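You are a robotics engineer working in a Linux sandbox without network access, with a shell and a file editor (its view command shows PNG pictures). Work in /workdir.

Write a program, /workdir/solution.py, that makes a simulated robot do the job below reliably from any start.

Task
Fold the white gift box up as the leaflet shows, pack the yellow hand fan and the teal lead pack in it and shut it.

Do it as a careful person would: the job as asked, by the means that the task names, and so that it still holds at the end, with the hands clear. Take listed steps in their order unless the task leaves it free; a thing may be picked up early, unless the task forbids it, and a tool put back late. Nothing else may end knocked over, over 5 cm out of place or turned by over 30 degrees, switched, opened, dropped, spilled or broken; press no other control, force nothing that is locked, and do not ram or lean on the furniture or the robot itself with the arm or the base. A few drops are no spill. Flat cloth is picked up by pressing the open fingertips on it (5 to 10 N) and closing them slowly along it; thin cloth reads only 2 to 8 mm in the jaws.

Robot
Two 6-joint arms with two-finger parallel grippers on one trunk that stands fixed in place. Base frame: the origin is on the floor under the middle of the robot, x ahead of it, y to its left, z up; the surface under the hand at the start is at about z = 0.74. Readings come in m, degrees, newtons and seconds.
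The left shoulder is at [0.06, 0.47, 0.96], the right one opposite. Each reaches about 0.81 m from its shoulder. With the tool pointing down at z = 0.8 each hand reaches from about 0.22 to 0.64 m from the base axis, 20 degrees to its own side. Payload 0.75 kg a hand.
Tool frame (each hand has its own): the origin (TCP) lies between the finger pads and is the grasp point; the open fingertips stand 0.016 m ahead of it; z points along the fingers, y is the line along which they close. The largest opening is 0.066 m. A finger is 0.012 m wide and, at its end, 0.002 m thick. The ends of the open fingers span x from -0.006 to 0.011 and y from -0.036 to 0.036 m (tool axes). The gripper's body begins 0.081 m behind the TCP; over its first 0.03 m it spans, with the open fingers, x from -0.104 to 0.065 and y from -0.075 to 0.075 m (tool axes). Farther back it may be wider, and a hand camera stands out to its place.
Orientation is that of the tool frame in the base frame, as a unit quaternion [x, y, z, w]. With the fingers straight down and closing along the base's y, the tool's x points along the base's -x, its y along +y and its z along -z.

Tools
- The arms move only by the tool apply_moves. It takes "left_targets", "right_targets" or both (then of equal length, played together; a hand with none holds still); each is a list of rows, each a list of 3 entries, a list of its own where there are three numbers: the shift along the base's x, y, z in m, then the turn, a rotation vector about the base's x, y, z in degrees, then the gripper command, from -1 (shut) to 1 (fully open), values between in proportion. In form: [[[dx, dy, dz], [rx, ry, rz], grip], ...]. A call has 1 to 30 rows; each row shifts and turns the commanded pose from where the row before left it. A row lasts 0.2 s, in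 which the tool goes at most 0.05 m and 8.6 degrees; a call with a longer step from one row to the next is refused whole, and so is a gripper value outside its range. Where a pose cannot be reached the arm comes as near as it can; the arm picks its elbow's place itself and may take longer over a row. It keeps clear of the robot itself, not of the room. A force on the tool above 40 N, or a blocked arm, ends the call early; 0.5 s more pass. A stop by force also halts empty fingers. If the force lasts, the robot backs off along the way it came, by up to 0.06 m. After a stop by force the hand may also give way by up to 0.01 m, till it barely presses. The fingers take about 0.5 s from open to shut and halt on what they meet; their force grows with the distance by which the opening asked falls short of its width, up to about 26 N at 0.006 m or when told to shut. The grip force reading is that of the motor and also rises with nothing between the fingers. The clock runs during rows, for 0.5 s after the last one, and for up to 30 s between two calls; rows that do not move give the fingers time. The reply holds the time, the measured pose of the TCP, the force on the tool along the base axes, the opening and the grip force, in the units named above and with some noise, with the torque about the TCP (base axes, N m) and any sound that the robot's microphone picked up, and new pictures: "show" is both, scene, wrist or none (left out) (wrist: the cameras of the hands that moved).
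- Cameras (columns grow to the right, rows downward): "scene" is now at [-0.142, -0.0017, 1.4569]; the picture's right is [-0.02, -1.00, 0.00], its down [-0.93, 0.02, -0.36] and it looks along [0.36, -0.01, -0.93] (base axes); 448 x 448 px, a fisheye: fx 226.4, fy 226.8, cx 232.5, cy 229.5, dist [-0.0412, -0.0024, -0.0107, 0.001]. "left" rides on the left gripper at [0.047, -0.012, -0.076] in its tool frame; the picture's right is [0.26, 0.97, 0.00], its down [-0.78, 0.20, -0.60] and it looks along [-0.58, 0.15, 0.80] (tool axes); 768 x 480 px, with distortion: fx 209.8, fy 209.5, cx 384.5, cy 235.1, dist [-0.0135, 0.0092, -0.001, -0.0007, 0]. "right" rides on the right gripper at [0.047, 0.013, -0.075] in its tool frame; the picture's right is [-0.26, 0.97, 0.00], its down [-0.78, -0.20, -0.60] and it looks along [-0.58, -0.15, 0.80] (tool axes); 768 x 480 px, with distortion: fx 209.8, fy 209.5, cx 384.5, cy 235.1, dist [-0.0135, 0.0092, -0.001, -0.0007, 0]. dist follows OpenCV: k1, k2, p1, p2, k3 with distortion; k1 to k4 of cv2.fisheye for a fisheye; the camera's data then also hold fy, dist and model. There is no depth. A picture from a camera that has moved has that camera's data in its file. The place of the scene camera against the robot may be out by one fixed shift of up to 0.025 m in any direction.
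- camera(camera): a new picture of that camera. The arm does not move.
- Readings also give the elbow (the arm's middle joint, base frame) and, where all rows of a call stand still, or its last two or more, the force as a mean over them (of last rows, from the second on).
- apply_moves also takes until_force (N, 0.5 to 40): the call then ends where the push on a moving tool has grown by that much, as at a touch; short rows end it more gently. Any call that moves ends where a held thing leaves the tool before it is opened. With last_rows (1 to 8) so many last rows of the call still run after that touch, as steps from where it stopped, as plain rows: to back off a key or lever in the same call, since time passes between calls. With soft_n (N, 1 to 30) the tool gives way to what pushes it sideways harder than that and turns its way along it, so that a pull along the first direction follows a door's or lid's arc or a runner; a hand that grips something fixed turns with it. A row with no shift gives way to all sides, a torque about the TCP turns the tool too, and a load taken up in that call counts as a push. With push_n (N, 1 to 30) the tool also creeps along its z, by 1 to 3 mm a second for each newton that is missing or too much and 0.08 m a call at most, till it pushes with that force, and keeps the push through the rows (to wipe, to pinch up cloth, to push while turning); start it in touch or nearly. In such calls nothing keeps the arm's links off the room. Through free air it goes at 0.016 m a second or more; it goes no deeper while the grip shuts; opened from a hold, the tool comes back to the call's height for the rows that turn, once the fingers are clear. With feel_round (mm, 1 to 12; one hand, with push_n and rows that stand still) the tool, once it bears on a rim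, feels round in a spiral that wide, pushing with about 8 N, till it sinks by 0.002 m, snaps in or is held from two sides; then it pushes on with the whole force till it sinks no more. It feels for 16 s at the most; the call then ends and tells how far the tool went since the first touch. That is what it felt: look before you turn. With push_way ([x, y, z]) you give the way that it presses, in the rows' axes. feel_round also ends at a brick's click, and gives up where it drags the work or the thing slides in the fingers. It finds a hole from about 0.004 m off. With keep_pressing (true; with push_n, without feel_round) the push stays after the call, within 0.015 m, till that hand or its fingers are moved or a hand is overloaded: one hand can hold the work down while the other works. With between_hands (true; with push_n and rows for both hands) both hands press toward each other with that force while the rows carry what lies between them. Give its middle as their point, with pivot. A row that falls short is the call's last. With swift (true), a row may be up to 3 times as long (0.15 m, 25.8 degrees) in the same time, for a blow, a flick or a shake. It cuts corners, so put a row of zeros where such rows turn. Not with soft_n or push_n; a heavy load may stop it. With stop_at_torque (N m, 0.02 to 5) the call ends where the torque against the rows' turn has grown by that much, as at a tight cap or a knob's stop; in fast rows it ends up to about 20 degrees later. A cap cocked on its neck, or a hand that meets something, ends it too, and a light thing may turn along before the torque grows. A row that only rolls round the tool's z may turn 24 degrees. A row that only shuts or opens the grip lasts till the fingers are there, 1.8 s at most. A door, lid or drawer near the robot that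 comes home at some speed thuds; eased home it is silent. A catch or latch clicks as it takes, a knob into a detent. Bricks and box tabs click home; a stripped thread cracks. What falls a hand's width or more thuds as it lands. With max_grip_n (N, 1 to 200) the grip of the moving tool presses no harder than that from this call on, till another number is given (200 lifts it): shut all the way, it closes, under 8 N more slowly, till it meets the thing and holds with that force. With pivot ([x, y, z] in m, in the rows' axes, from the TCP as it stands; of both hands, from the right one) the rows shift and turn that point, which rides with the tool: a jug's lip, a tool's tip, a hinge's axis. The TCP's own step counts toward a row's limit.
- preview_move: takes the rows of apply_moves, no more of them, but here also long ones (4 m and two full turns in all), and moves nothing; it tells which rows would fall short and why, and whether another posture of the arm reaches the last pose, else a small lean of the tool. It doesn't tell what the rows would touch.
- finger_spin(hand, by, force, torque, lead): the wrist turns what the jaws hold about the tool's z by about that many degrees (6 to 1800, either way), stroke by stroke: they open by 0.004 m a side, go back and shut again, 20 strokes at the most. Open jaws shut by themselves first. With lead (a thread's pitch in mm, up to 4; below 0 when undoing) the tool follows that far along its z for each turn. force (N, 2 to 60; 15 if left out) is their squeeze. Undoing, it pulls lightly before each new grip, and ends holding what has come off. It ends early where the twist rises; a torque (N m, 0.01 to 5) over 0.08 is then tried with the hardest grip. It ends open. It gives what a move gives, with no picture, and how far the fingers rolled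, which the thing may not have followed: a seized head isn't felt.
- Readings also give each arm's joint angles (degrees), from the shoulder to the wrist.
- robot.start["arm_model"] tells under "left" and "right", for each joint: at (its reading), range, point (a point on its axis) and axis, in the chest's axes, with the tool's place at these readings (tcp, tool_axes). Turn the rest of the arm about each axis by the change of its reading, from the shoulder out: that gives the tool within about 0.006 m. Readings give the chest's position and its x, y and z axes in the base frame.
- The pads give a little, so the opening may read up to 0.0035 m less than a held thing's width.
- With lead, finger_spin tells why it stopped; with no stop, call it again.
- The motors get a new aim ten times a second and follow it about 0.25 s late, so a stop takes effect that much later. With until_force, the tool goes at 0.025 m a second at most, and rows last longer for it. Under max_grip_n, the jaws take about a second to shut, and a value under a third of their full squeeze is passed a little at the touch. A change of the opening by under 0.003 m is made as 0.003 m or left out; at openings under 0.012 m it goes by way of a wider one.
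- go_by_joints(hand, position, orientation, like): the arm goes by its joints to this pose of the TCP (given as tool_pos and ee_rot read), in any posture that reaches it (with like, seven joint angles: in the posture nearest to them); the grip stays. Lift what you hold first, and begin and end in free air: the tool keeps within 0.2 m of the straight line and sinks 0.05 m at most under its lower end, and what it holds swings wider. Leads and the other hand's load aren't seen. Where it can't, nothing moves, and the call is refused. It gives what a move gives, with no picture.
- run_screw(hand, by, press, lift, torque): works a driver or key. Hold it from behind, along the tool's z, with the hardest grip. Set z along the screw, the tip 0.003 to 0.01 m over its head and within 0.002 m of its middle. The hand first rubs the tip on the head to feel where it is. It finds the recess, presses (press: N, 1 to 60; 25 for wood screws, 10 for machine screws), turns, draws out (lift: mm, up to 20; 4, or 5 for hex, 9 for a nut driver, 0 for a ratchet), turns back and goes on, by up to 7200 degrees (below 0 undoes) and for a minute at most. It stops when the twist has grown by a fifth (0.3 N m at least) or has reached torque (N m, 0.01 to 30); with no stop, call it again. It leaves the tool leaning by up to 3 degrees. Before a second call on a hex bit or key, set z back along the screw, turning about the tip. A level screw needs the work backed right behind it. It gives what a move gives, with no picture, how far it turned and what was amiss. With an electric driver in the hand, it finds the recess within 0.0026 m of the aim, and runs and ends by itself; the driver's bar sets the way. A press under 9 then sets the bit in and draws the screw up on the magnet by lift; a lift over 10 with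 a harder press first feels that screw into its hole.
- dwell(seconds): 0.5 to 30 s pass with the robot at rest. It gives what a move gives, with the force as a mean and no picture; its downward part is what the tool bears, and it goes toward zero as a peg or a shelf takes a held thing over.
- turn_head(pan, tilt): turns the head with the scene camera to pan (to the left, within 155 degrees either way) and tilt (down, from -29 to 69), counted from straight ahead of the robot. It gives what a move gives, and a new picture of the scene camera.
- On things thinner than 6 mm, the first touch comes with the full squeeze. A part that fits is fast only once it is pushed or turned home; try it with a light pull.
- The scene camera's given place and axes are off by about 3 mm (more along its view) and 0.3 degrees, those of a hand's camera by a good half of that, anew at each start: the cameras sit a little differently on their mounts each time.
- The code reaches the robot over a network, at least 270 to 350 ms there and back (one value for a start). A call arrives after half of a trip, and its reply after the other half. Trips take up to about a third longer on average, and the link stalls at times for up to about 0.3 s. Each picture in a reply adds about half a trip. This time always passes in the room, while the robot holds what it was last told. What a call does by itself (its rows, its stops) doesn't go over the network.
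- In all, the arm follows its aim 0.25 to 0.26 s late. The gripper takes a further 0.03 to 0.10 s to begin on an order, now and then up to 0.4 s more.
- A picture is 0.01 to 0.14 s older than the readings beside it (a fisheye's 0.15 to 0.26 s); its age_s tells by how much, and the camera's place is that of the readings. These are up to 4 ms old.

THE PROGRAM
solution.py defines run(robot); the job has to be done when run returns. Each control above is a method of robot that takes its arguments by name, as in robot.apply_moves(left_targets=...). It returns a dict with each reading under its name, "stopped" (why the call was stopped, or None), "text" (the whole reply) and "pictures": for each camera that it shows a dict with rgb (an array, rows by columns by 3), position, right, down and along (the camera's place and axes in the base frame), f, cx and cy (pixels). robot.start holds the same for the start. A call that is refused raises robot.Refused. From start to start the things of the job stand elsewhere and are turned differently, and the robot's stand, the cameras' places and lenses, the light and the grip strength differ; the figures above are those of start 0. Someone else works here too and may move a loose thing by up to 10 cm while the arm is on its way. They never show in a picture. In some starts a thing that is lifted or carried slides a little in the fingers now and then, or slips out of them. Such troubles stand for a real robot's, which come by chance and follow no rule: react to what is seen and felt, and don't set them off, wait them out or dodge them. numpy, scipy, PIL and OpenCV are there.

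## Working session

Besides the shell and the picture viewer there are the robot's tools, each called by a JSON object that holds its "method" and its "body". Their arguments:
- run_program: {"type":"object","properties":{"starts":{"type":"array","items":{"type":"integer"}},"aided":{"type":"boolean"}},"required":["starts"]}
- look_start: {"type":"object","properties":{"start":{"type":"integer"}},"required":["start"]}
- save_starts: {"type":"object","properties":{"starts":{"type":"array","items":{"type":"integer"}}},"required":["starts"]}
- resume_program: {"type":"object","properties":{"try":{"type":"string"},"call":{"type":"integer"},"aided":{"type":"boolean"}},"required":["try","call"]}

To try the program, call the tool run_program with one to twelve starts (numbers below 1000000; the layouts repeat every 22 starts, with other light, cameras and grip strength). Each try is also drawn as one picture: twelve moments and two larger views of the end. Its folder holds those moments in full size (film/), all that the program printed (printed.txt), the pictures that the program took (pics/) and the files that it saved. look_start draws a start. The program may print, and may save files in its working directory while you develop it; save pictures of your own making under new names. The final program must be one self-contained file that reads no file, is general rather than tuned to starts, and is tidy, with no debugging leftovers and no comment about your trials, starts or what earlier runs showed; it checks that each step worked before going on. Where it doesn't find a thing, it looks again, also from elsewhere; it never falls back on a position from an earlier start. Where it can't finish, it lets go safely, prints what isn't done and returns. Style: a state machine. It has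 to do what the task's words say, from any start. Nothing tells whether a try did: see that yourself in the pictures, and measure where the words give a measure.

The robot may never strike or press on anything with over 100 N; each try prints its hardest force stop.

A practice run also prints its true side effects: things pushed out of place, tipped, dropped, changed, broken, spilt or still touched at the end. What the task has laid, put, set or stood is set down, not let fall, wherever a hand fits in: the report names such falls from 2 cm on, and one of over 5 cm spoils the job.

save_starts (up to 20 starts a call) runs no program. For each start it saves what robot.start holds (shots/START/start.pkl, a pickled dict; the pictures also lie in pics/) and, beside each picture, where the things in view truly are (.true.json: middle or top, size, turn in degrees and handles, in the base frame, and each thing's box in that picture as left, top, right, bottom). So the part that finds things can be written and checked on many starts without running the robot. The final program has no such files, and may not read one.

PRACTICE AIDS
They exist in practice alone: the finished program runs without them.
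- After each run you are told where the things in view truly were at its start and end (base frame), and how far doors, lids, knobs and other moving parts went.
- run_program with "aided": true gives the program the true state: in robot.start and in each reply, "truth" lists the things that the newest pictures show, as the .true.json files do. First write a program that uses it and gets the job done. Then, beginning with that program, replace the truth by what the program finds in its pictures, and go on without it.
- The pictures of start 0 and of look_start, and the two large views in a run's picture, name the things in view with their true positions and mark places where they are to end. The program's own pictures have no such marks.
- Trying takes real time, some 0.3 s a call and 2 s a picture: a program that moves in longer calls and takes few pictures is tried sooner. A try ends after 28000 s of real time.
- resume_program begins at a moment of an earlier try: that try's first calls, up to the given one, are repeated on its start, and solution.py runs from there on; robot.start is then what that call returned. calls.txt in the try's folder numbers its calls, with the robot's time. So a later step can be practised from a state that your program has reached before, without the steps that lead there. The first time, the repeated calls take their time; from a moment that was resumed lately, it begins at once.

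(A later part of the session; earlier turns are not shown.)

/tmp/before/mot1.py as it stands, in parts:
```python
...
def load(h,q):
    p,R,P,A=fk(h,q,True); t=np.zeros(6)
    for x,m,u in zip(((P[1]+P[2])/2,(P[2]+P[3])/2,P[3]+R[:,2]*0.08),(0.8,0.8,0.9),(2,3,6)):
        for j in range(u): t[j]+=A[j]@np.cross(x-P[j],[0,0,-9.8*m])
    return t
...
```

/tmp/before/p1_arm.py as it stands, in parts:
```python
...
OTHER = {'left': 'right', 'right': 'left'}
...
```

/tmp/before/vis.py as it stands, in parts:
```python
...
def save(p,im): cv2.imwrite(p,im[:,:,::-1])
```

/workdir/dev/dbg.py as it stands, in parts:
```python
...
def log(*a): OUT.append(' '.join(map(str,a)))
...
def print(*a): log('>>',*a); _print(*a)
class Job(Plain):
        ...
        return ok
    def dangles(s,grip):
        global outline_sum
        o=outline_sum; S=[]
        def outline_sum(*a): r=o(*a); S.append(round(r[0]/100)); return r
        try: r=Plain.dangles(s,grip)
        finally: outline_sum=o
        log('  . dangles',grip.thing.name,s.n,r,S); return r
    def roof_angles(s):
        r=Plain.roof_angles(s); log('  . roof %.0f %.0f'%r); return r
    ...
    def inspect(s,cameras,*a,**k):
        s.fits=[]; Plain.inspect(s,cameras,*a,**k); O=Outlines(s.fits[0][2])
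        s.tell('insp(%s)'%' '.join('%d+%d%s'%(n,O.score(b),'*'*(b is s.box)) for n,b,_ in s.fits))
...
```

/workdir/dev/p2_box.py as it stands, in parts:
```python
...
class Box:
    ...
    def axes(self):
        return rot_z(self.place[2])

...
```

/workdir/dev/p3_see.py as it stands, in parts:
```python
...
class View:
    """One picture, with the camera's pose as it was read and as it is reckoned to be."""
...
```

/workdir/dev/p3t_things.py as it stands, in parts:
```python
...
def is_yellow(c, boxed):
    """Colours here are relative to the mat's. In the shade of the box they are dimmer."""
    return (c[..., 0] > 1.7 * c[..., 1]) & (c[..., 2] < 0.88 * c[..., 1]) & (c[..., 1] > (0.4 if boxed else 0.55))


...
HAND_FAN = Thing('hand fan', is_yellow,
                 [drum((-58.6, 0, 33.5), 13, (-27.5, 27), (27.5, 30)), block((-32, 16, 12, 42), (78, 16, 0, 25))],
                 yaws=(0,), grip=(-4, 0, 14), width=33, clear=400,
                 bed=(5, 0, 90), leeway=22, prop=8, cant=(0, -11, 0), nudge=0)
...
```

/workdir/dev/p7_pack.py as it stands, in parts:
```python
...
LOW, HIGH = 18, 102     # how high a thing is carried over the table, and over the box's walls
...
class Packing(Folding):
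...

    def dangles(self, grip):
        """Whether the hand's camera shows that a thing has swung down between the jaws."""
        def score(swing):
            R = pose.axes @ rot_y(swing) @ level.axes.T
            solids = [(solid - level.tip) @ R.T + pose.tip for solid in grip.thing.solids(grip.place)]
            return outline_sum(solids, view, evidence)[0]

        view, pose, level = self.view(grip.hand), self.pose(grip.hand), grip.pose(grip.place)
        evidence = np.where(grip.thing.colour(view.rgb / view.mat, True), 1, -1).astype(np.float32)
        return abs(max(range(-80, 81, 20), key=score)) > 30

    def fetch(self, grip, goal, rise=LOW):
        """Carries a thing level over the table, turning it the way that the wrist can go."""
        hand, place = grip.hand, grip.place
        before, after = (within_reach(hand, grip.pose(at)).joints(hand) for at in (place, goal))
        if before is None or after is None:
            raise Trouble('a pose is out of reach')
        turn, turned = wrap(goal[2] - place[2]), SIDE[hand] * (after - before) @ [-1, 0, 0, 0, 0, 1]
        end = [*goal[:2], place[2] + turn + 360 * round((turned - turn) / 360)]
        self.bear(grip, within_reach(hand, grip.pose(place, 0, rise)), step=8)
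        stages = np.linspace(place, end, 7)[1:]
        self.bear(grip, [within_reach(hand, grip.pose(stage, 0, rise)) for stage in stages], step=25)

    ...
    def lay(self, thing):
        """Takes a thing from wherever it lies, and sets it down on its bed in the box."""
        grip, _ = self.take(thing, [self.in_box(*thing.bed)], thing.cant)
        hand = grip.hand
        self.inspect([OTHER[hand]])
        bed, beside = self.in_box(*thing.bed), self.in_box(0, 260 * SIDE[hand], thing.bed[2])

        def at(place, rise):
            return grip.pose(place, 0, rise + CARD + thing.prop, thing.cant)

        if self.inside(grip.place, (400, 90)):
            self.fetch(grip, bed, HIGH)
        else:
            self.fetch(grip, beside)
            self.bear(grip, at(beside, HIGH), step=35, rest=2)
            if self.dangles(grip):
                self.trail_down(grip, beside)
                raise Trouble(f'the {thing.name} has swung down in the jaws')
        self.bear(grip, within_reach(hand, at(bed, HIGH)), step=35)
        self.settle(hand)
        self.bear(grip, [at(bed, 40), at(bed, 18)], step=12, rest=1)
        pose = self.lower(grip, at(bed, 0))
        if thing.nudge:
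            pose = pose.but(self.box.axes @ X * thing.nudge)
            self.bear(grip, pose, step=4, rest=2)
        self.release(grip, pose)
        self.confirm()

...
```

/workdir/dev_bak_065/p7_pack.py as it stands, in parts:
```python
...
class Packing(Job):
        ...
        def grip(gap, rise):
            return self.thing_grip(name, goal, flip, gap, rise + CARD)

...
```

{"method": "resume_program", "body": {"try": "098_start222", "call": 246, "aided": true}}

```text
start 222: the program ran to its end; ended at 639 s after 45 calls; force stops 0; side effects: none; picture: runs/099_start222/film.png
truly, at the start (base frame, m): white gift box middle [0.312, 0.018, 0.741], turned -87.0 degrees; yellow hand fan middle [0.448, 0.446, 0.774], turned -15.0 degrees; white gift box inside top [0.316, 0.018, 0.742], turned -87.0 degrees; teal lead pack middle [0.44, -0.285, 0.751], turned -155.0 degrees; white gift box right outer wall middle [0.322, -0.138, 0.741], turned to -0.0 degrees (shut 90.0, open 0.0); white gift box right back ear middle [0.41, -0.116, 0.741], turned to 0.0 degrees (shut 90.0, open 0.0); white gift box right wall top middle [0.324, -0.177, 0.741], turned to 0.0 degrees (shut 90.0, open 0.0); white gift box left back ear middle [0.393, 0.163, 0.741], turned to 0.0 degrees (shut 90.0, open 0.0); white gift box left wall top middle [0.301, 0.214, 0.741], turned to 0.0 degrees (shut 90.0, open 0.0); white gift box left outer wall middle [0.303, 0.174, 0.741], turned to -0.0 degrees (shut 90.0, open 0.0); white gift box right front ear middle [0.232, -0.127, 0.741], turned to -0.0 degrees (shut 90.0, open 0.0); white gift box right inner wall middle [0.327, -0.217, 0.741], turned to 0.0 degrees (shut 90.0, open 0.0); white gift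 box left inner wall middle [0.298, 0.253, 0.741], turned to 0.0 degrees (shut 90.0, open 0.0); white gift box back wall middle [0.403, 0.024, 0.741], turned to -0.0 degrees (shut 90.0, open 0.0); white gift box left lid wing middle [0.485, 0.167, 0.741], turned to 0.0 degrees (shut 90.0, open 0.0); white gift box right lid wing middle [0.501, -0.109, 0.741], turned to 0.0 degrees (shut 90.0, open 0.0)
truly, at the end (base frame, m): white gift box middle [0.384, -0.004, 0.741], turned -88.0 degrees; yellow hand fan middle [0.39, -0.008, 0.786], turned 92.0 degrees; white gift box inside top [0.388, -0.004, 0.742], turned -88.0 degrees; teal lead pack middle [0.389, 0.051, 0.753], turned -178.0 degrees; white gift box right wall top middle [0.387, -0.121, 0.816], turned to 87.5 degrees (shut 90.0, open 0.0); white gift box left wall top middle [0.381, 0.112, 0.816], turned to 86.1 degrees (shut 90.0, open 0.0); white gift box right lid wing middle [0.491, -0.116, 0.849], turned to 81.4 degrees (shut 90.0, open 0.0); white gift box left lid wing middle [0.485, 0.109, 0.849], turned to 88.9 degrees (shut 90.0, open 0.0); white gift box right outer wall middle [0.387, -0.123, 0.779], turned to 89.6 degrees (shut 90.0, open 0.0); white gift box right inner wall middle [0.387, -0.118, 0.779], turned to 91.9 degrees (shut 90.0, open 0.0); white gift box left outer wall middle [0.381, 0.114, 0.779], turned to 89.7 degrees (shut 90.0, open 0.0); white gift box right back ear middle [0.417, -0.12, 0.777], turned to 89.5 degrees (shut 90.0, open 0.0); white gift box left inner wall middle [0.381, 0.109, 0.779], turned to 93.3 degrees (shut 90.0, open 0.0); white gift box left back ear middle [0.411, 0.113, 0.777], turned to 89.5 degrees (shut 90.0, open 0.0); white gift box right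 front ear middle [0.357, -0.121, 0.777], turned to 89.5 degrees (shut 90.0, open 0.0); white gift box lid middle [0.491, -0.001, 0.821], turned to -83.7 degrees (shut 90.0, open 0.0)
truly, parts that move: white gift box right outer wall turns from 90 (shut) to 0 (open) degrees: -0 at the start, -0.3 to 90.3 on the way, 89.6 at the end; white gift box right back ear turns from 90 (shut) to 0 (open) degrees: 0 at the start, -73.3 to 155.7 on the way, 89.5 at the end; white gift box right wall top turns from 90 (shut) to 0 (open) degrees: 0 at the start, -3.5 to 89.2 on the way, 87.5 at the end; white gift box left back ear turns from 90 (shut) to 0 (open) degrees: 0 at the start, -73.3 to 152.8 on the way, 89.5 at the end; white gift box left wall top turns from 90 (shut) to 0 (open) degrees: 0 at the start, -3.4 to 88.3 on the way, 86.1 at the end; white gift box left outer wall turns from 90 (shut) to 0 (open) degrees: -0 at the start, -0 to 89.9 on the way, 89.7 at the end; white gift box right front ear turns from 90 (shut) to 0 (open) degrees: -0 at the start, -75.5 to 164.3 on the way, 89.5 at the end; white gift box right inner wall turns from 90 (shut) to 0 (open) degrees: 0 at the start, -0.1 to 101.6 on the way, 91.9 at the end
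Trouble in "find the box": stopped in row 16 (left hand): the held thing left the tool; the commanded pose is now the measured one.
Done: the box is folded, packed and shut.
n291 real 79 (384, -4, 2.0, 0) lid=-84
```

```bash
cd /workdir; cut -c1-170 runs/099_start222/dbg.txt; python3 - <<'P'
import pickle,numpy as np
from PIL import Image
L=pickle.load(open('/workdir/runs/099_start222/log.pkl','rb'))
ims=[l['r']['pictures']['left']['rgb'] for l in L if l['tag'].startswith('dangles') and 'left' in l['r'].get('pictures',{})]
print(len(ims))
Image.fromarray(np.hstack(ims).astype('uint8')).resize((512*len(ims),320)).save('/workdir/v.png')
P
```

```text
  . dangles hand fan 247 True [-39, 20, 62, -47, 0, 0, -704, -1115, -489]
  !! 248 stopped in row 16 (left hand): the held thing left the tool; the commanded pose is now the measured one []
>> Trouble in "find the box": stopped in row 16 (left hand): the held thing left the tool; the commanded pose is now the measured one.
#253 back_off<take_stock l e[ 0  1 -2] r e[-1  1  0] | box=(384,-4,2.0,0) fan=(367,243,778,95,7) pack=(389,51,753,-178,0)
#254 back_off<take_stock l e[-1  0 -2] r e[-1  1 -2] | 
  insp(419+21337* 416+21336) 258 t575 [387.  -9.   1.] err [-1.5 -0.9 -0.9] lid=-85/-84 lw=97/89 rw=83/81
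  . dangles hand fan 259 False [-496, -427, -376, -306, 0, 0, -938, -1604, -855]
== pack the hand fan 259 t575
  . seen hand fan left 0.11 [409.  215.6 229.8] err [ 37.1 -23.7]
  . seen hand fan scene 0.81 [377.4 236.6  87.6] err [ 5.4 -2.7]
  . seen hand fan left 0.85 [375.5 233.6  93.2] err [ 3.6 -5.7]
  . seen hand fan right 0.00 None 
  . seen hand fan left 0.83 [373.5 233.1  94.4] err [ 1.5 -6.3]
#270 take<lay l e[1 0 1] | 
  . seen hand fan left 0.68 [374.  233.   94.2] err [ 2.1 -6.3]
#272 take<lay l e[-1  0 -1] w33.6 | 
  insp(61+2598* 62+2599) 273 t604 [387. -13.   1.] err [-2.2 -4.9 -0.8] lid=-85/-84 lw=97/89 rw=83/81
#274 bear<fetch l e[-3  2 -3] w33.6 | fan=(365,244,793,95,7)
#275 bear<fetch l e[-2 -1 -2] w33.6 | fan=(372,256,794,92,7)
#276 bear<lay l e[-2  2 -4] w33.6 | fan=(373,254,886,92,18)
  . dangles hand fan 277 False [-186, 21, 140, 214, 0, 0, -208, -725, -595]
#278 bear<lay l e[-1  1 -5] w33.6 | fan=(388,-7,886,92,16)
#279 settle<lay l e[-1  0 -4] w33.6 | 
#280 bear<lay l e[-1  0 -3] w33.6 | fan=(389,-9,804,92,18)
#281 bear<lower l e[-1 -1 -2] w33.6 | fan=(389,-9,798,92,18)
#282 bear<lower l e[ 0 -2  1] w33.6 | fan=(390,-10,795,92,18)
#283 bear<lower l e[ 0 -2  3] w33.6 | fan=(390,-10,792,92,15)
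#284 release<lay l e[ 0 -2  5] | fan=(390,-8,786,92,11)
#285 release<lay l e[-1  0  2] | 
  insp(189+12367* 189+12366) 288 t629 [387.  -8.   1.] err [-1.7 -0.7 -0.9] lid=-85/-84 lw=101/89 rw=90/81
  . seen hand fan left 0.82 [393.7  -9.5  91. ] err [-1.2  2.2]
>> Done: the box is folded, packed and shut.
3
```

View /workdir/v.png

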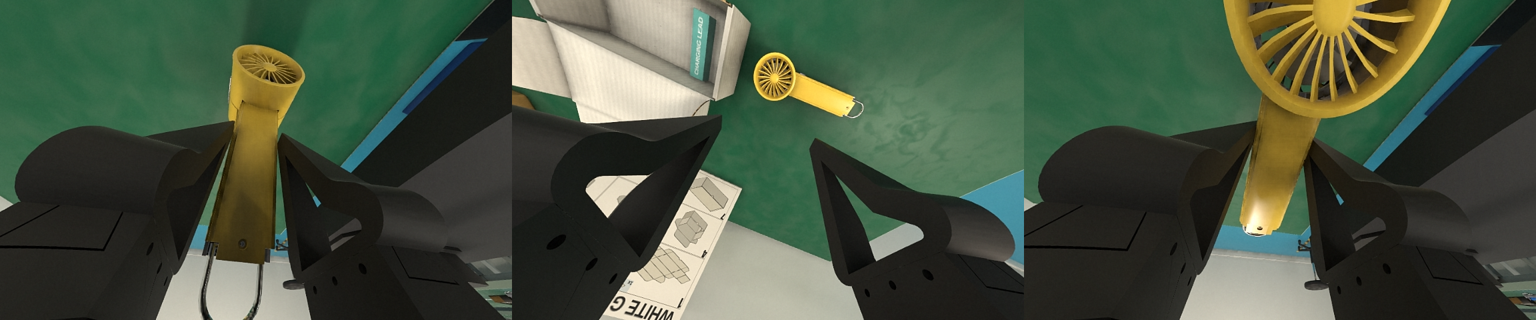

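```bash
cd /workdir; python3 - <<'P'
p='dev/p7_pack.py'; s=open(p).read()
a=s.index("    def dangles(self, grip):"); b=s.index("    def fetch(self, grip, goal, rise=LOW):")
s=s[:a]+'''    def silhouette(self, grip):
        """The largest patch of a held thing's colour that the hand's camera sees."""
        view = self.view(grip.hand)
        coloured = grip.thing.colour(view.rgb / view.mat, True).astype(np.uint8)
        _, labels = cv2.connectedComponents(cv2.morphologyEx(coloured, cv2.MORPH_CLOSE, np.ones((15, 15))))
        return labels == 1 + np.bincount(labels.ravel(), minlength=2)[1:].argmax()

    def has_swung(self, grip, at_first):
        now = self.silhouette(grip)
        return (at_first & now).sum() < 0.5 * (at_first | now).sum()

'''+s[b:]
s=s.replace('''        hand = grip.hand
        self.inspect([OTHER[hand]])
''','''        hand, at_first = grip.hand, self.silhouette(grip)
        self.inspect([OTHER[hand]])
''')
s=s.replace("if self.dangles(grip):","if self.has_swung(grip, at_first):")
open(p,'w').write(s)
p='dev/dbg.py'; s=open(p).read()
a=s.index("    def dangles(s,grip):"); b=s.index("    def roof_angles(s):")
s=s[:a]+'''    def has_swung(s,grip,first):
        now=s.silhouette(grip); iou=(first&now).sum()/max((first|now).sum(),1)
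        log('  . iou',grip.thing.name,s.n,'%.2f'%iou,first.sum(),now.sum(),'flip %.0f'%grip.axes[1,1],'away',grip.away); return iou<0.5 and grip.thing is HAND_FAN
'''+s[b:]
open(p,'w').write(s)
p='dev/p3t_things.py'; s=open(p).read()
s=s.replace("grip=(-4, 0, 14)","grip=(-4, 0, 10)")
open(p,'w').write(s)
P
cat > dev/r3.py <<'P'
import sys,glob
exec(open('/workdir/dev/viewer.py').read().split("if __name__")[0])
L=pickle.load(open('/workdir/runs/099_start222/log.pkl','rb'))
S=[]
for l in L:
    if l['tag'].startswith('dangles') and 'left' in l['r'].get('pictures',{}):
        v=View('left',l['r']); c=is_yellow(v.rgb/v.mat,True).astype(np.uint8)
        _,lab=cv2.connectedComponents(cv2.morphologyEx(c,cv2.MORPH_CLOSE,np.ones((15,15))))
        S.append(lab==1+np.bincount(lab.ravel(),minlength=2)[1:].argmax())
print([s.sum() for s in S],(S[0]&S[2]).sum()/(S[0]|S[2]).sum())
P
python3 dev/r3.py; cat dev/dall; timeout 500 dev/dall 2,4 "fan" 2>&1 | tail -20 | cut -c1-200
```

```text
[np.int64(28934), np.int64(7076), np.int64(57751)] 0.33396426757767417
#!/bin/bash
# dall LAYOUTS STEPS : dry runs, two at a time
cd /workdir; echo $1 | tr ',' '\n' | xargs -P2 -I{} sh -c "OMP_NUM_THREADS=1 timeout 120 python3 dev/dry.py {} '$2' > /tmp/dry_{}.txt 2>&1"; for i in $(echo $1 | tr ',' ' '); do grep -v '^time' /tmp/dry_$i.txt | cut -c1-220; done
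2 (312, 18, 4)
Traceback (most recent call last):
  File "/workdir/dev/dry.py", line 76, in <module>
    m.mute=not any(w in name for w in loud); STATES[name][0](m)
                                             ~~~~~~~~~~~~~~~^^^
  File "<string>", line 48, in <lambda>
  File "<string>", line 233, in pack
  File "<string>", line 203, in lay
  File "<string>", line 115, in silhouette
AttributeError: 'Dry' object has no attribute 'rgb'
4 (338, -105, 30)
Traceback (most recent call last):
  File "/workdir/dev/dry.py", line 76, in <module>
    m.mute=not any(w in name for w in loud); STATES[name][0](m)
                                             ~~~~~~~~~~~~~~~^^^
  File "<string>", line 48, in <lambda>
  File "<string>", line 233, in pack
  File "<string>", line 203, in lay
  File "<string>", line 115, in silhouette
AttributeError: 'Dry' object has no attribute 'rgb'
```

```bash
cd /workdir; grep -n "def " dev/dry.py | head -20; sed -i '0,/    def lies_still/s//    def silhouette(s,g): return np.ones((2,2),bool)\n    def lies_still/' dev/dry.py; timeout 500 dev/dall 2,4 "fan" 2>&1 | tail -20 | cut -c1-200
```

```text
6:exec('def caller'+open(D+'/dbg.py').read().split('def caller')[1].split('OUT=')[0])
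10:    def __init__(s,place):
15:    def pose(s,h): return s.goal[h]
16:    def settle(s,*a): pass
17:    def recover(s,*a): pass
18:    def view(s,c): return s
19:    def seek(s,t):
22:    def lies_still(s,*a): return True
23:    def bedded(s,*a): return True
24:    def seen_inside(s,t):
28:    def lid_is_past(s,a): return True
29:    def verify(s,*a): s.box=s.plan
30:    def holds(s,*a): return True
31:    def pinches(s,*a): return True
32:    def roof_angles(s): return Job.roof_angles(s)[0],120
33:    def gap(s,h): return max(s.goal[h].gap,9)
34:    def call(s,*a,**k): pass
35:    def look(s,*a,**k):
38:    def inspect(s,*a,**k): s.box=s.plan
39:    def move(s,paths,step=30,turn=7,rest=0,**k):
2 (312, 18, 4)
4 (338, -105, 30)
```

```bash
cd /workdir; ./mr b1
```

```text
(no output)
```

{"method": "run_program", "body": {"starts": [222,231,232,233,234,235,236,237,238,239,240,241], "aided": true}}

```text
start 222: the program ran to its end; ended at 737 s after 333 calls; force stops 2, the hardest at 40 N; side effects: none; picture: runs/100_start222/film.png
truly, at the start (base frame, m): white gift box middle [0.312, 0.018, 0.741], turned -87.0 degrees; yellow hand fan middle [0.448, 0.446, 0.774], turned -15.0 degrees; white gift box inside top [0.316, 0.018, 0.742], turned -87.0 degrees; teal lead pack middle [0.44, -0.285, 0.751], turned -155.0 degrees; white gift box right outer wall middle [0.322, -0.138, 0.741], turned to -0.0 degrees (shut 90.0, open 0.0); white gift box right back ear middle [0.41, -0.116, 0.741], turned to 0.0 degrees (shut 90.0, open 0.0); white gift box right wall top middle [0.324, -0.177, 0.741], turned to 0.0 degrees (shut 90.0, open 0.0); white gift box left back ear middle [0.393, 0.163, 0.741], turned to 0.0 degrees (shut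 90.0, open 0.0); white gift box left wall top middle [0.301, 0.214, 0.741], turned to 0.0 degrees (shut 90.0, open 0.0); white gift box left outer wall middle [0.303, 0.174, 0.741], turned to -0.0 degrees (shut 90.0, open 0.0); white gift box right front ear middle [0.232, -0.127, 0.741], turned to -0.0 degrees (shut 90.0, open 0.0); white gift box right inner wall middle [0.327, -0.217, 0.741], turned to 0.0 degrees (shut 90.0, open 0.0); white gift box left inner wall middle [0.298, 0.253, 0.741], turned to 0.0 degrees (shut 90.0, open 0.0); white gift box back wall middle [0.403, 0.024, 0.741], turned to -0.0 degrees (shut 90.0, open 0.0); white gift box left lid wing middle [0.485, 0.167, 0.741], turned to 0.0 degrees (shut 90.0, open 0.0); white gift box right lid wing middle [0.501, -0.109, 0.741], turned to 0.0 degrees (shut 90.0, open 0.0)
truly, at the end (base frame, m): white gift box right wall top middle [0.373, -0.115, 0.816], turned to 96.2 degrees (shut 90.0, open 0.0); white gift box left wall top middle [0.37, 0.117, 0.816], turned to 87.2 degrees (shut 90.0, open 0.0); white gift box right lid wing middle [0.374, -0.106, 0.786], turned to 96.8 degrees (shut 90.0, open 0.0); white gift box right outer wall middle [0.373, -0.118, 0.779], turned to 89.7 degrees (shut 90.0, open 0.0); white gift box left outer wall middle [0.37, 0.119, 0.779], turned to 89.7 degrees (shut 90.0, open 0.0); white gift box left lid wing middle [0.371, 0.105, 0.786], turned to 102.5 degrees (shut 90.0, open 0.0); white gift box left inner wall middle [0.37, 0.114, 0.779], turned to 92.3 degrees (shut 90.0, open 0.0); white gift box right inner wall middle [0.373, -0.113, 0.779], turned to 83.3 degrees (shut 90.0, open 0.0); white gift box lid middle [0.371, 0.001, 0.814], turned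 to 91.4 degrees (shut 90.0, open 0.0); white gift box back wall middle [0.424, 0.002, 0.779], turned to 90.8 degrees (shut 90.0, open 0.0); white gift box front wall middle [0.317, 0.0, 0.778], turned to 89.4 degrees (shut 90.0, open 0.0); white gift box tuck flap middle [0.319, 0.0, 0.777], turned to 88.2 degrees (shut 90.0, open 0.0); gift box leaflet middle [0.762, 0.002, 0.873], turned -92.0 degrees
truly, parts that move: white gift box right outer wall turns from 90 (shut) to 0 (open) degrees: -0 at the start, -0.3 to 90.3 on the way, 89.7 at the end; white gift box right back ear turns from 90 (shut) to 0 (open) degrees: 0 at the start, -75 to 154.6 on the way, 89.5 at the end; white gift box right wall top turns from 90 (shut) to 0 (open) degrees: 0 at the start, -3.4 to 96.8 on the way, 96.2 at the end; white gift box left back ear turns from 90 (shut) to 0 (open) degrees: 0 at the start, -75 to 155.5 on the way, 89.5 at the end; white gift box left wall top turns from 90 (shut) to 0 (open) degrees: 0 at the start, -3.5 to 89.5 on the way, 87.2 at the end; white gift box left outer wall turns from 90 (shut) to 0 (open) degrees: -0 at the start, -0 to 90.3 on the way, 89.7 at the end; white gift box right front ear turns from 90 (shut) to 0 (open) degrees: -0 at the start, -74.9 to 161.7 on the way, 89.5 at the end; white gift box right inner wall turns from 90 (shut) to 0 (open) degrees: 0 at the start, 0 to 99 on the way, 83.3 at the end
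Done: the box is folded, packed and shut.
n333 real 993 (371, 1, 1.0, 0) lid=91

start 231: the program ran to its end; ended at 820 s after 366 calls; force stops 1, the hardest at 40 N; side effects: none; picture: runs/100_start231/film.png
truly, at the start (base frame, m): white gift box middle [0.291, 0.08, 0.741], turned -77.0 degrees; yellow hand fan middle [0.433, 0.377, 0.774], turned 113.0 degrees; white gift box inside top [0.295, 0.081, 0.742], turned -77.0 degrees; teal lead pack middle [0.486, -0.211, 0.751], turned 34.0 degrees; white gift box right wall top middle [0.336, -0.111, 0.741], turned to 0.0 degrees (shut 90.0, open 0.0); white gift box right outer wall middle [0.327, -0.072, 0.741], turned to -0.0 degrees (shut 90.0, open 0.0); white gift box right inner wall middle [0.345, -0.149, 0.741], turned to 0.0 degrees (shut 90.0, open 0.0); white gift box right back ear middle [0.41, -0.036, 0.741], turned to 0.0 degrees (shut 90.0, open 0.0); white gift box right front ear middle [0.236, -0.077, 0.741], turned to -0.0 degrees (shut 90.0, open 0.0); white gift box right lid wing middle [0.499, -0.013, 0.741], turned to 0.0 degrees (shut 90.0, open 0.0); white gift box left back ear middle [0.346, 0.236, 0.741], turned to 0.0 degrees (shut 90.0, open 0.0); white gift box back wall middle [0.38, 0.101, 0.741], turned to -0.0 degrees (shut 90.0, open 0.0); white gift box left outer wall middle [0.255, 0.232, 0.741], turned to -0.0 degrees (shut 90.0, open 0.0); white gift box left lid wing middle [0.435, 0.256, 0.741], turned to 0.0 degrees (shut 90.0, open 0.0); white gift box front wall middle [0.203, 0.059, 0.741], turned to -0.0 degrees (shut 90.0, open 0.0); white gift box left wall top middle [0.246, 0.27, 0.741], turned to 0.0 degrees (shut 90.0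, open 0.0)
truly, at the end (base frame, m): white gift box middle [0.393, 0.0, 0.741], turned -97.0 degrees; white gift box right wall top middle [0.379, -0.116, 0.816], turned to 89.1 degrees (shut 90.0, open 0.0); white gift box left wall top middle [0.407, 0.115, 0.816], turned to 88.1 degrees (shut 90.0, open 0.0); white gift box right lid wing middle [0.381, -0.108, 0.786], turned to 92.8 degrees (shut 90.0, open 0.0); white gift box right outer wall middle [0.379, -0.118, 0.779], turned to 89.7 degrees (shut 90.0, open 0.0); white gift box left outer wall middle [0.407, 0.118, 0.779], turned to 89.7 degrees (shut 90.0, open 0.0); white gift box right inner wall middle [0.38, -0.113, 0.779], turned to 90.3 degrees (shut 90.0, open 0.0); white gift box left lid wing middle [0.406, 0.103, 0.786], turned to 101.6 degrees (shut 90.0, open 0.0); white gift box left inner wall middle [0.406, 0.112, 0.779], turned to 91.4 degrees (shut 90.0, open 0.0); white gift box left back ear middle [0.436, 0.112, 0.776], turned to 89.5 degrees (shut 90.0, open 0.0); white gift box lid middle [0.393, 0.0, 0.814], turned to 91.4 degrees (shut 90.0, open 0.0); white gift box back wall middle [0.446, -0.006, 0.779], turned to 90.8 degrees (shut 90.0, open 0.0); white gift box front wall middle [0.339, 0.006, 0.778], turned to 89.4 degrees (shut 90.0, open 0.0); white gift box tuck flap middle [0.342, 0.006, 0.777], turned to 88.2 degrees (shut 90.0, open 0.0); gift box leaflet middle [0.712, 0.064, 0.873], turned -92.0 degrees; manual carton middle [0.7, -0.45, 0.795], turned -88.0 degrees
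truly, parts that move: white gift box right wall top turns from 90 (shut) to 0 (open) degrees: 0 at the start, -2.5 to 91.8 on the way, 89.1 at the end; white gift box right outer wall turns from 90 (shut) to 0 (open) degrees: -0 at the start, -0.1 to 90.3 on the way, 89.7 at the end; white gift box right inner wall turns from 90 (shut) to 0 (open) degrees: 0 at the start, -0.1 to 93.9 on the way, 90.3 at the end; white gift box right back ear turns from 90 (shut) to 0 (open) degrees: 0 at the start, -76 to 155.7 on the way, 89.5 at the end; white gift box right front ear turns from 90 (shut) to 0 (open) degrees: -0 at the start, -75.5 to 164.7 on the way, 89.5 at the end; white gift box right lid wing turns from 90 (shut) to 0 (open) degrees: 0 at the start, 0 to 172 on the way, 92.8 at the end; white gift box left back ear turns from 90 (shut) to 0 (open) degrees: 0 at the start, -76 to 153 on the way, 89.5 at the end; white gift box back wall turns from 90 (shut) to 0 (open) degrees: -0 at the start, -0 to 165.7 on the way, 90.8 at the end
Done: the box is folded, packed and shut.
n366 real 1080 (393, 0, -7.0, 0) lid=91

start 232: the program ran to its end; ended at 829 s after 375 calls; force stops 0; side effects: none; picture: runs/100_start232/film.png
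truly, at the start (base frame, m): white gift box middle [0.318, 0.058, 0.741], turned -96.0 degrees; yellow hand fan middle [0.437, 0.383, 0.774], turned 13.0 degrees; white gift box inside top [0.322, 0.057, 0.742], turned -96.0 degrees; teal lead pack middle [0.57, -0.195, 0.751], turned 61.0 degrees; white gift box left inner wall middle [0.341, 0.292, 0.741], turned to 0.0 degrees (shut 90.0, open 0.0); white gift box left wall top middle [0.337, 0.253, 0.741], turned to 0.0 degrees (shut 90.0, open 0.0); white gift box left back ear middle [0.421, 0.188, 0.741], turned to 0.0 degrees (shut 90.0, open 0.0); white gift box left lid wing middle [0.511, 0.178, 0.741], turned to 0.0 degrees (shut 90.0, open 0.0); white gift box left outer wall middle [0.333, 0.213, 0.741], turned to -0.0 degrees (shut 90.0, open 0.0); white gift box right outer wall middle [0.302, -0.097, 0.741], turned to -0.0 degrees (shut 90.0, open 0.0); white gift box right front ear middle [0.215, -0.072, 0.741], turned to -0.0 degrees (shut 90.0, open 0.0); white gift box right wall top middle [0.298, -0.137, 0.741], turned to 0.0 degrees (shut 90.0, open 0.0); white gift box right inner wall middle [0.295, -0.176, 0.741], turned to 0.0 degrees (shut 90.0, open 0.0); white gift box right back ear middle [0.393, -0.09, 0.741], turned to 0.0 degrees (shut 90.0, open 0.0); white gift box front wall middle [0.228, 0.067, 0.741], turned to -0.0 degrees (shut 90.0, open 0.0); white gift box left front ear middle [0.243, 0.206, 0.741], turned to -0.0 degrees (shut 90.0, open 0.0)
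truly, at the end (base frame, m): white gift box middle [0.371, -0.011, 0.741], turned -93.0 degrees; white gift box right wall top middle [0.366, -0.127, 0.816], turned to 96.5 degrees (shut 90.0, open 0.0); white gift box left wall top middle [0.377, 0.105, 0.816], turned to 87.1 degrees (shut 90.0, open 0.0); white gift box right lid wing middle [0.368, -0.118, 0.786], turned to 95.7 degrees (shut 90.0, open 0.0); white gift box right outer wall middle [0.366, -0.13, 0.779], turned to 89.7 degrees (shut 90.0, open 0.0); white gift box left outer wall middle [0.377, 0.107, 0.779], turned to 89.7 degrees (shut 90.0, open 0.0); white gift box right inner wall middle [0.366, -0.125, 0.779], turned to 82.9 degrees (shut 90.0, open 0.0); white gift box left lid wing middle [0.378, 0.092, 0.786], turned to 102.7 degrees (shut 90.0, open 0.0); white gift box left inner wall middle [0.377, 0.102, 0.779], turned to 92.3 degrees (shut 90.0, open 0.0); white gift box lid middle [0.372, -0.011, 0.814], turned to 91.5 degrees (shut 90.0, open 0.0); white gift box back wall middle [0.424, -0.014, 0.779], turned to 90.8 degrees (shut 90.0, open 0.0); white gift box front wall middle [0.318, -0.009, 0.778], turned to 89.4 degrees (shut 90.0, open 0.0); white gift box tuck flap middle [0.32, -0.009, 0.777], turned to 88.2 degrees (shut 90.0, open 0.0); gift box leaflet middle [0.757, 0.068, 0.873], turned -89.0 degrees
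truly, parts that move: white gift box left inner wall turns from 90 (shut) to 0 (open) degrees: 0 at the start, 0 to 107.1 on the way, 92.3 at the end; white gift box left wall top turns from 90 (shut) to 0 (open) degrees: 0 at the start, -3.7 to 94.8 on the way, 87.1 at the end; white gift box left back ear turns from 90 (shut) to 0 (open) degrees: 0 at the start, -76.2 to 153.7 on the way, 89.5 at the end; white gift box left lid wing turns from 90 (shut) to 0 (open) degrees: 0 at the start, 0 to 172 on the way, 102.7 at the end; white gift box left outer wall turns from 90 (shut) to 0 (open) degrees: -0 at the start, -0.1 to 90.3 on the way, 89.7 at the end; white gift box right outer wall turns from 90 (shut) to 0 (open) degrees: -0 at the start, -0.3 to 90.3 on the way, 89.7 at the end; white gift box right front ear turns from 90 (shut) to 0 (open) degrees: -0 at the start, -75.7 to 166 on the way, 89.5 at the end; white gift box right wall top turns from 90 (shut) to 0 (open) degrees: 0 at the start, -1.1 to 100.9 on the way, 96.5 at the end
Done: the box is folded, packed and shut.
n375 real 1120 (371, -11, -3.0, 0) lid=92

start 233: the program ran to its end; ended at 795 s after 357 calls; force stops 1, the hardest at 40 N; side effects: none; picture: runs/100_start233/film.png
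truly, at the start (base frame, m): white gift box middle [0.332, -0.047, 0.741], turned -90.0 degrees; yellow hand fan middle [0.507, 0.245, 0.774], turned -12.0 degrees; white gift box inside top [0.336, -0.047, 0.742], turned -90.0 degrees; teal lead pack middle [0.48, -0.331, 0.751], turned 77.0 degrees; white gift box left back ear middle [0.421, 0.093, 0.741], turned to 0.0 degrees (shut 90.0, open 0.0); white gift box left outer wall middle [0.332, 0.109, 0.741], turned to -0.0 degrees (shut 90.0, open 0.0); white gift box left wall top middle [0.332, 0.149, 0.741], turned to 0.0 degrees (shut 90.0, open 0.0); white gift box left inner wall middle [0.332, 0.188, 0.741], turned to 0.0 degrees (shut 90.0, open 0.0); white gift box left lid wing middle [0.513, 0.091, 0.741], turned to 0.0 degrees (shut 90.0, open 0.0); white gift box left front ear middle [0.242, 0.093, 0.741], turned to -0.0 degrees (shut 90.0, open 0.0); white gift box back wall middle [0.423, -0.047, 0.741], turned to -0.0 degrees (shut 90.0, open 0.0); white gift box right inner wall middle [0.332, -0.282, 0.741], turned to 0.0 degrees (shut 90.0, open 0.0); white gift box right back ear middle [0.421, -0.187, 0.741], turned to 0.0 degrees (shut 90.0, open 0.0); white gift box right lid wing middle [0.512, -0.185, 0.741], turned to 0.0 degrees (shut 90.0, open 0.0); white gift box right wall top middle [0.332, -0.243, 0.741], turned to 0.0 degrees (shut 90.0, open 0.0); white gift box lid middle [0.513, -0.047, 0.741], turned to -0.0 degrees (shut 90.0, open 0.0)
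truly, at the end (base frame, m): white gift box middle [0.391, -0.006, 0.741], turned -89.0 degrees; white gift box right wall top middle [0.394, -0.123, 0.816], turned to 96.4 degrees (shut 90.0, open 0.0); white gift box left wall top middle [0.388, 0.11, 0.816], turned to 90.6 degrees (shut 90.0, open 0.0); white gift box right lid wing middle [0.395, -0.111, 0.786], turned to 99.8 degrees (shut 90.0, open 0.0); white gift box right outer wall middle [0.394, -0.125, 0.779], turned to 89.7 degrees (shut 90.0, open 0.0); white gift box right inner wall middle [0.394, -0.12, 0.779], turned to 83.0 degrees (shut 90.0, open 0.0); white gift box left outer wall middle [0.388, 0.112, 0.779], turned to 89.7 degrees (shut 90.0, open 0.0); white gift box left inner wall middle [0.389, 0.107, 0.779], turned to 88.8 degrees (shut 90.0, open 0.0); white gift box lid middle [0.391, -0.006, 0.814], turned to 91.5 degrees (shut 90.0, open 0.0); white gift box back wall middle [0.444, -0.005, 0.779], turned to 90.8 degrees (shut 90.0, open 0.0); white gift box front wall middle [0.338, -0.008, 0.778], turned to 89.4 degrees (shut 90.0, open 0.0); white gift box tuck flap middle [0.34, -0.008, 0.777], turned to 88.2 degrees (shut 90.0, open 0.0); gift box leaflet middle [0.762, -0.01, 0.873], turned -90.0 degrees
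truly, parts that move: white gift box left back ear turns from 90 (shut) to 0 (open) degrees: 0 at the start, -78 to 154.1 on the way, 89.5 at the end; white gift box left outer wall turns from 90 (shut) to 0 (open) degrees: -0 at the start, -0.1 to 90.3 on the way, 89.7 at the end; white gift box left wall top turns from 90 (shut) to 0 (open) degrees: 0 at the start, -0.1 to 96.3 on the way, 90.6 at the end; white gift box left inner wall turns from 90 (shut) to 0 (open) degrees: 0 at the start, 0 to 107.5 on the way, 88.8 at the end; white gift box left lid wing turns from 90 (shut) to 0 (open) degrees: 0 at the start, 0 to 172 on the way, 101.5 at the end; white gift box left front ear turns from 90 (shut) to 0 (open) degrees: -0 at the start, -79 to 163.8 on the way, 89.5 at the end; white gift box back wall turns from 90 (shut) to 0 (open) degrees: -0 at the start, -0 to 166.4 on the way, 90.8 at the end; white gift box right inner wall turns from 90 (shut) to 0 (open) degrees: 0 at the start, 0 to 97.3 on the way, 83 at the end
Done: the box is folded, packed and shut.
n357 real 1031 (391, -6, 1.0, 0) lid=92

start 234: the program ran to its end; ended at 803 s after 359 calls; force stops 0; side effects: none; picture: runs/100_start234/film.png
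truly, at the start (base frame, m): white gift box middle [0.254, 0.021, 0.741], turned -85.0 degrees; yellow hand fan middle [0.25, 0.371, 0.774], turned 147.0 degrees; white gift box inside top [0.258, 0.022, 0.742], turned -85.0 degrees; teal lead pack middle [0.374, -0.389, 0.751], turned -11.0 degrees; white gift box right back ear middle [0.355, -0.11, 0.741], turned to 0.0 degrees (shut 90.0, open 0.0); white gift box left back ear middle [0.331, 0.168, 0.741], turned to 0.0 degrees (shut 90.0, open 0.0); white gift box right outer wall middle [0.268, -0.134, 0.741], turned to -0.0 degrees (shut 90.0, open 0.0); white gift box left lid wing middle [0.422, 0.175, 0.741], turned to 0.0 degrees (shut 90.0, open 0.0); white gift box right wall top middle [0.271, -0.174, 0.741], turned to 0.0 degrees (shut 90.0, open 0.0); white gift box right lid wing middle [0.446, -0.1, 0.741], turned to 0.0 degrees (shut 90.0, open 0.0); white gift box right inner wall middle [0.275, -0.213, 0.741], turned to 0.0 degrees (shut 90.0, open 0.0); white gift box back wall middle [0.345, 0.029, 0.741], turned to -0.0 degrees (shut 90.0, open 0.0); white gift box left wall top middle [0.237, 0.217, 0.741], turned to 0.0 degrees (shut 90.0, open 0.0); white gift box left outer wall middle [0.24, 0.177, 0.741], turned to -0.0 degrees (shut 90.0, open 0.0); white gift box left inner wall middle [0.234, 0.256, 0.741], turned to 0.0 degrees (shut 90.0, open 0.0); white gift box right front ear middle [0.177, -0.125, 0.741], turned to -0.0 degrees (shut 90.0, open 0.0)
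truly, at the end (base frame, m): white gift box left wall top middle [0.377, 0.119, 0.816], turned to 86.8 degrees (shut 90.0, open 0.0); white gift box right wall top middle [0.375, -0.113, 0.816], turned to 95.6 degrees (shut 90.0, open 0.0); white gift box right lid wing middle [0.376, -0.104, 0.786], turned to 96.2 degrees (shut 90.0, open 0.0); white gift box right outer wall middle [0.374, -0.116, 0.779], turned to 89.7 degrees (shut 90.0, open 0.0); white gift box left outer wall middle [0.377, 0.122, 0.779], turned to 89.7 degrees (shut 90.0, open 0.0); white gift box left lid wing middle [0.378, 0.107, 0.786], turned to 102.5 degrees (shut 90.0, open 0.0); white gift box left inner wall middle [0.377, 0.116, 0.779], turned to 92.6 degrees (shut 90.0, open 0.0); white gift box right inner wall middle [0.375, -0.111, 0.779], turned to 84.3 degrees (shut 90.0, open 0.0); white gift box lid middle [0.376, 0.003, 0.814], turned to 91.5 degrees (shut 90.0, open 0.0); white gift box back wall middle [0.429, 0.002, 0.779], turned to 90.8 degrees (shut 90.0, open 0.0); white gift box front wall middle [0.322, 0.004, 0.778], turned to 89.4 degrees (shut 90.0, open 0.0); gift box leaflet middle [0.712, -0.028, 0.873], turned -93.0 degrees
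truly, parts that move: white gift box right back ear turns from 90 (shut) to 0 (open) degrees: 0 at the start, -77.7 to 154 on the way, 89.5 at the end; white gift box left back ear turns from 90 (shut) to 0 (open) degrees: 0 at the start, -77.7 to 156 on the way, 89.5 at the end; white gift box right outer wall turns from 90 (shut) to 0 (open) degrees: -0 at the start, -0.1 to 90.3 on the way, 89.7 at the end; white gift box left lid wing turns from 90 (shut) to 0 (open) degrees: 0 at the start, 0 to 172 on the way, 102.5 at the end; white gift box right wall top turns from 90 (shut) to 0 (open) degrees: 0 at the start, -1.9 to 95.9 on the way, 95.6 at the end; white gift box right lid wing turns from 90 (shut) to 0 (open) degrees: 0 at the start, 0 to 172 on the way, 96.2 at the end; white gift box right inner wall turns from 90 (shut) to 0 (open) degrees: 0 at the start, -0.2 to 106.5 on the way, 84.3 at the end; white gift box back wall turns from 90 (shut) to 0 (open) degrees: -0 at the start, -0 to 166.2 on the way, 90.8 at the end
Trouble in "clear the table": a pose is out of reach.
Done: the box is folded, packed and shut.
n357 real 1065 (376, 3, -1.0, 0) lid=92

start 235: the program ran to its end; ended at 769 s after 345 calls; force stops 1, the hardest at 40 N; side effects: none; picture: runs/100_start235/film.png
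truly, at the start (base frame, m): white gift box middle [0.297, -0.046, 0.741], turned -88.0 degrees; yellow hand fan middle [0.504, 0.304, 0.774], turned -79.0 degrees; white gift box inside top [0.301, -0.046, 0.742], turned -88.0 degrees; teal lead pack middle [0.413, -0.484, 0.751], turned 146.0 degrees; white gift box right lid wing middle [0.483, -0.178, 0.741], turned to 0.0 degrees (shut 90.0, open 0.0); white gift box right back ear middle [0.391, -0.183, 0.741], turned to 0.0 degrees (shut 90.0, open 0.0); white gift box right inner wall middle [0.305, -0.281, 0.741], turned to 0.0 degrees (shut 90.0, open 0.0); white gift box right wall top middle [0.304, -0.242, 0.741], turned to 0.0 degrees (shut 90.0, open 0.0); white gift box right outer wall middle [0.302, -0.202, 0.741], turned to -0.0 degrees (shut 90.0, open 0.0); white gift box left outer wall middle [0.292, 0.11, 0.741], turned to -0.0 degrees (shut 90.0, open 0.0); white gift box left front ear middle [0.203, 0.091, 0.741], turned to -0.0 degrees (shut 90.0, open 0.0); white gift box left wall top middle [0.291, 0.15, 0.741], turned to 0.0 degrees (shut 90.0, open 0.0); white gift box left back ear middle [0.382, 0.096, 0.741], turned to 0.0 degrees (shut 90.0, open 0.0); white gift box front wall middle [0.207, -0.049, 0.741], turned to -0.0 degrees (shut 90.0, open 0.0); white gift box left inner wall middle [0.29, 0.189, 0.741], turned to 0.0 degrees (shut 90.0, open 0.0); white gift box back wall middle [0.388, -0.043, 0.741], turned to -0.0 degrees (shut 90.0, open 0.0)
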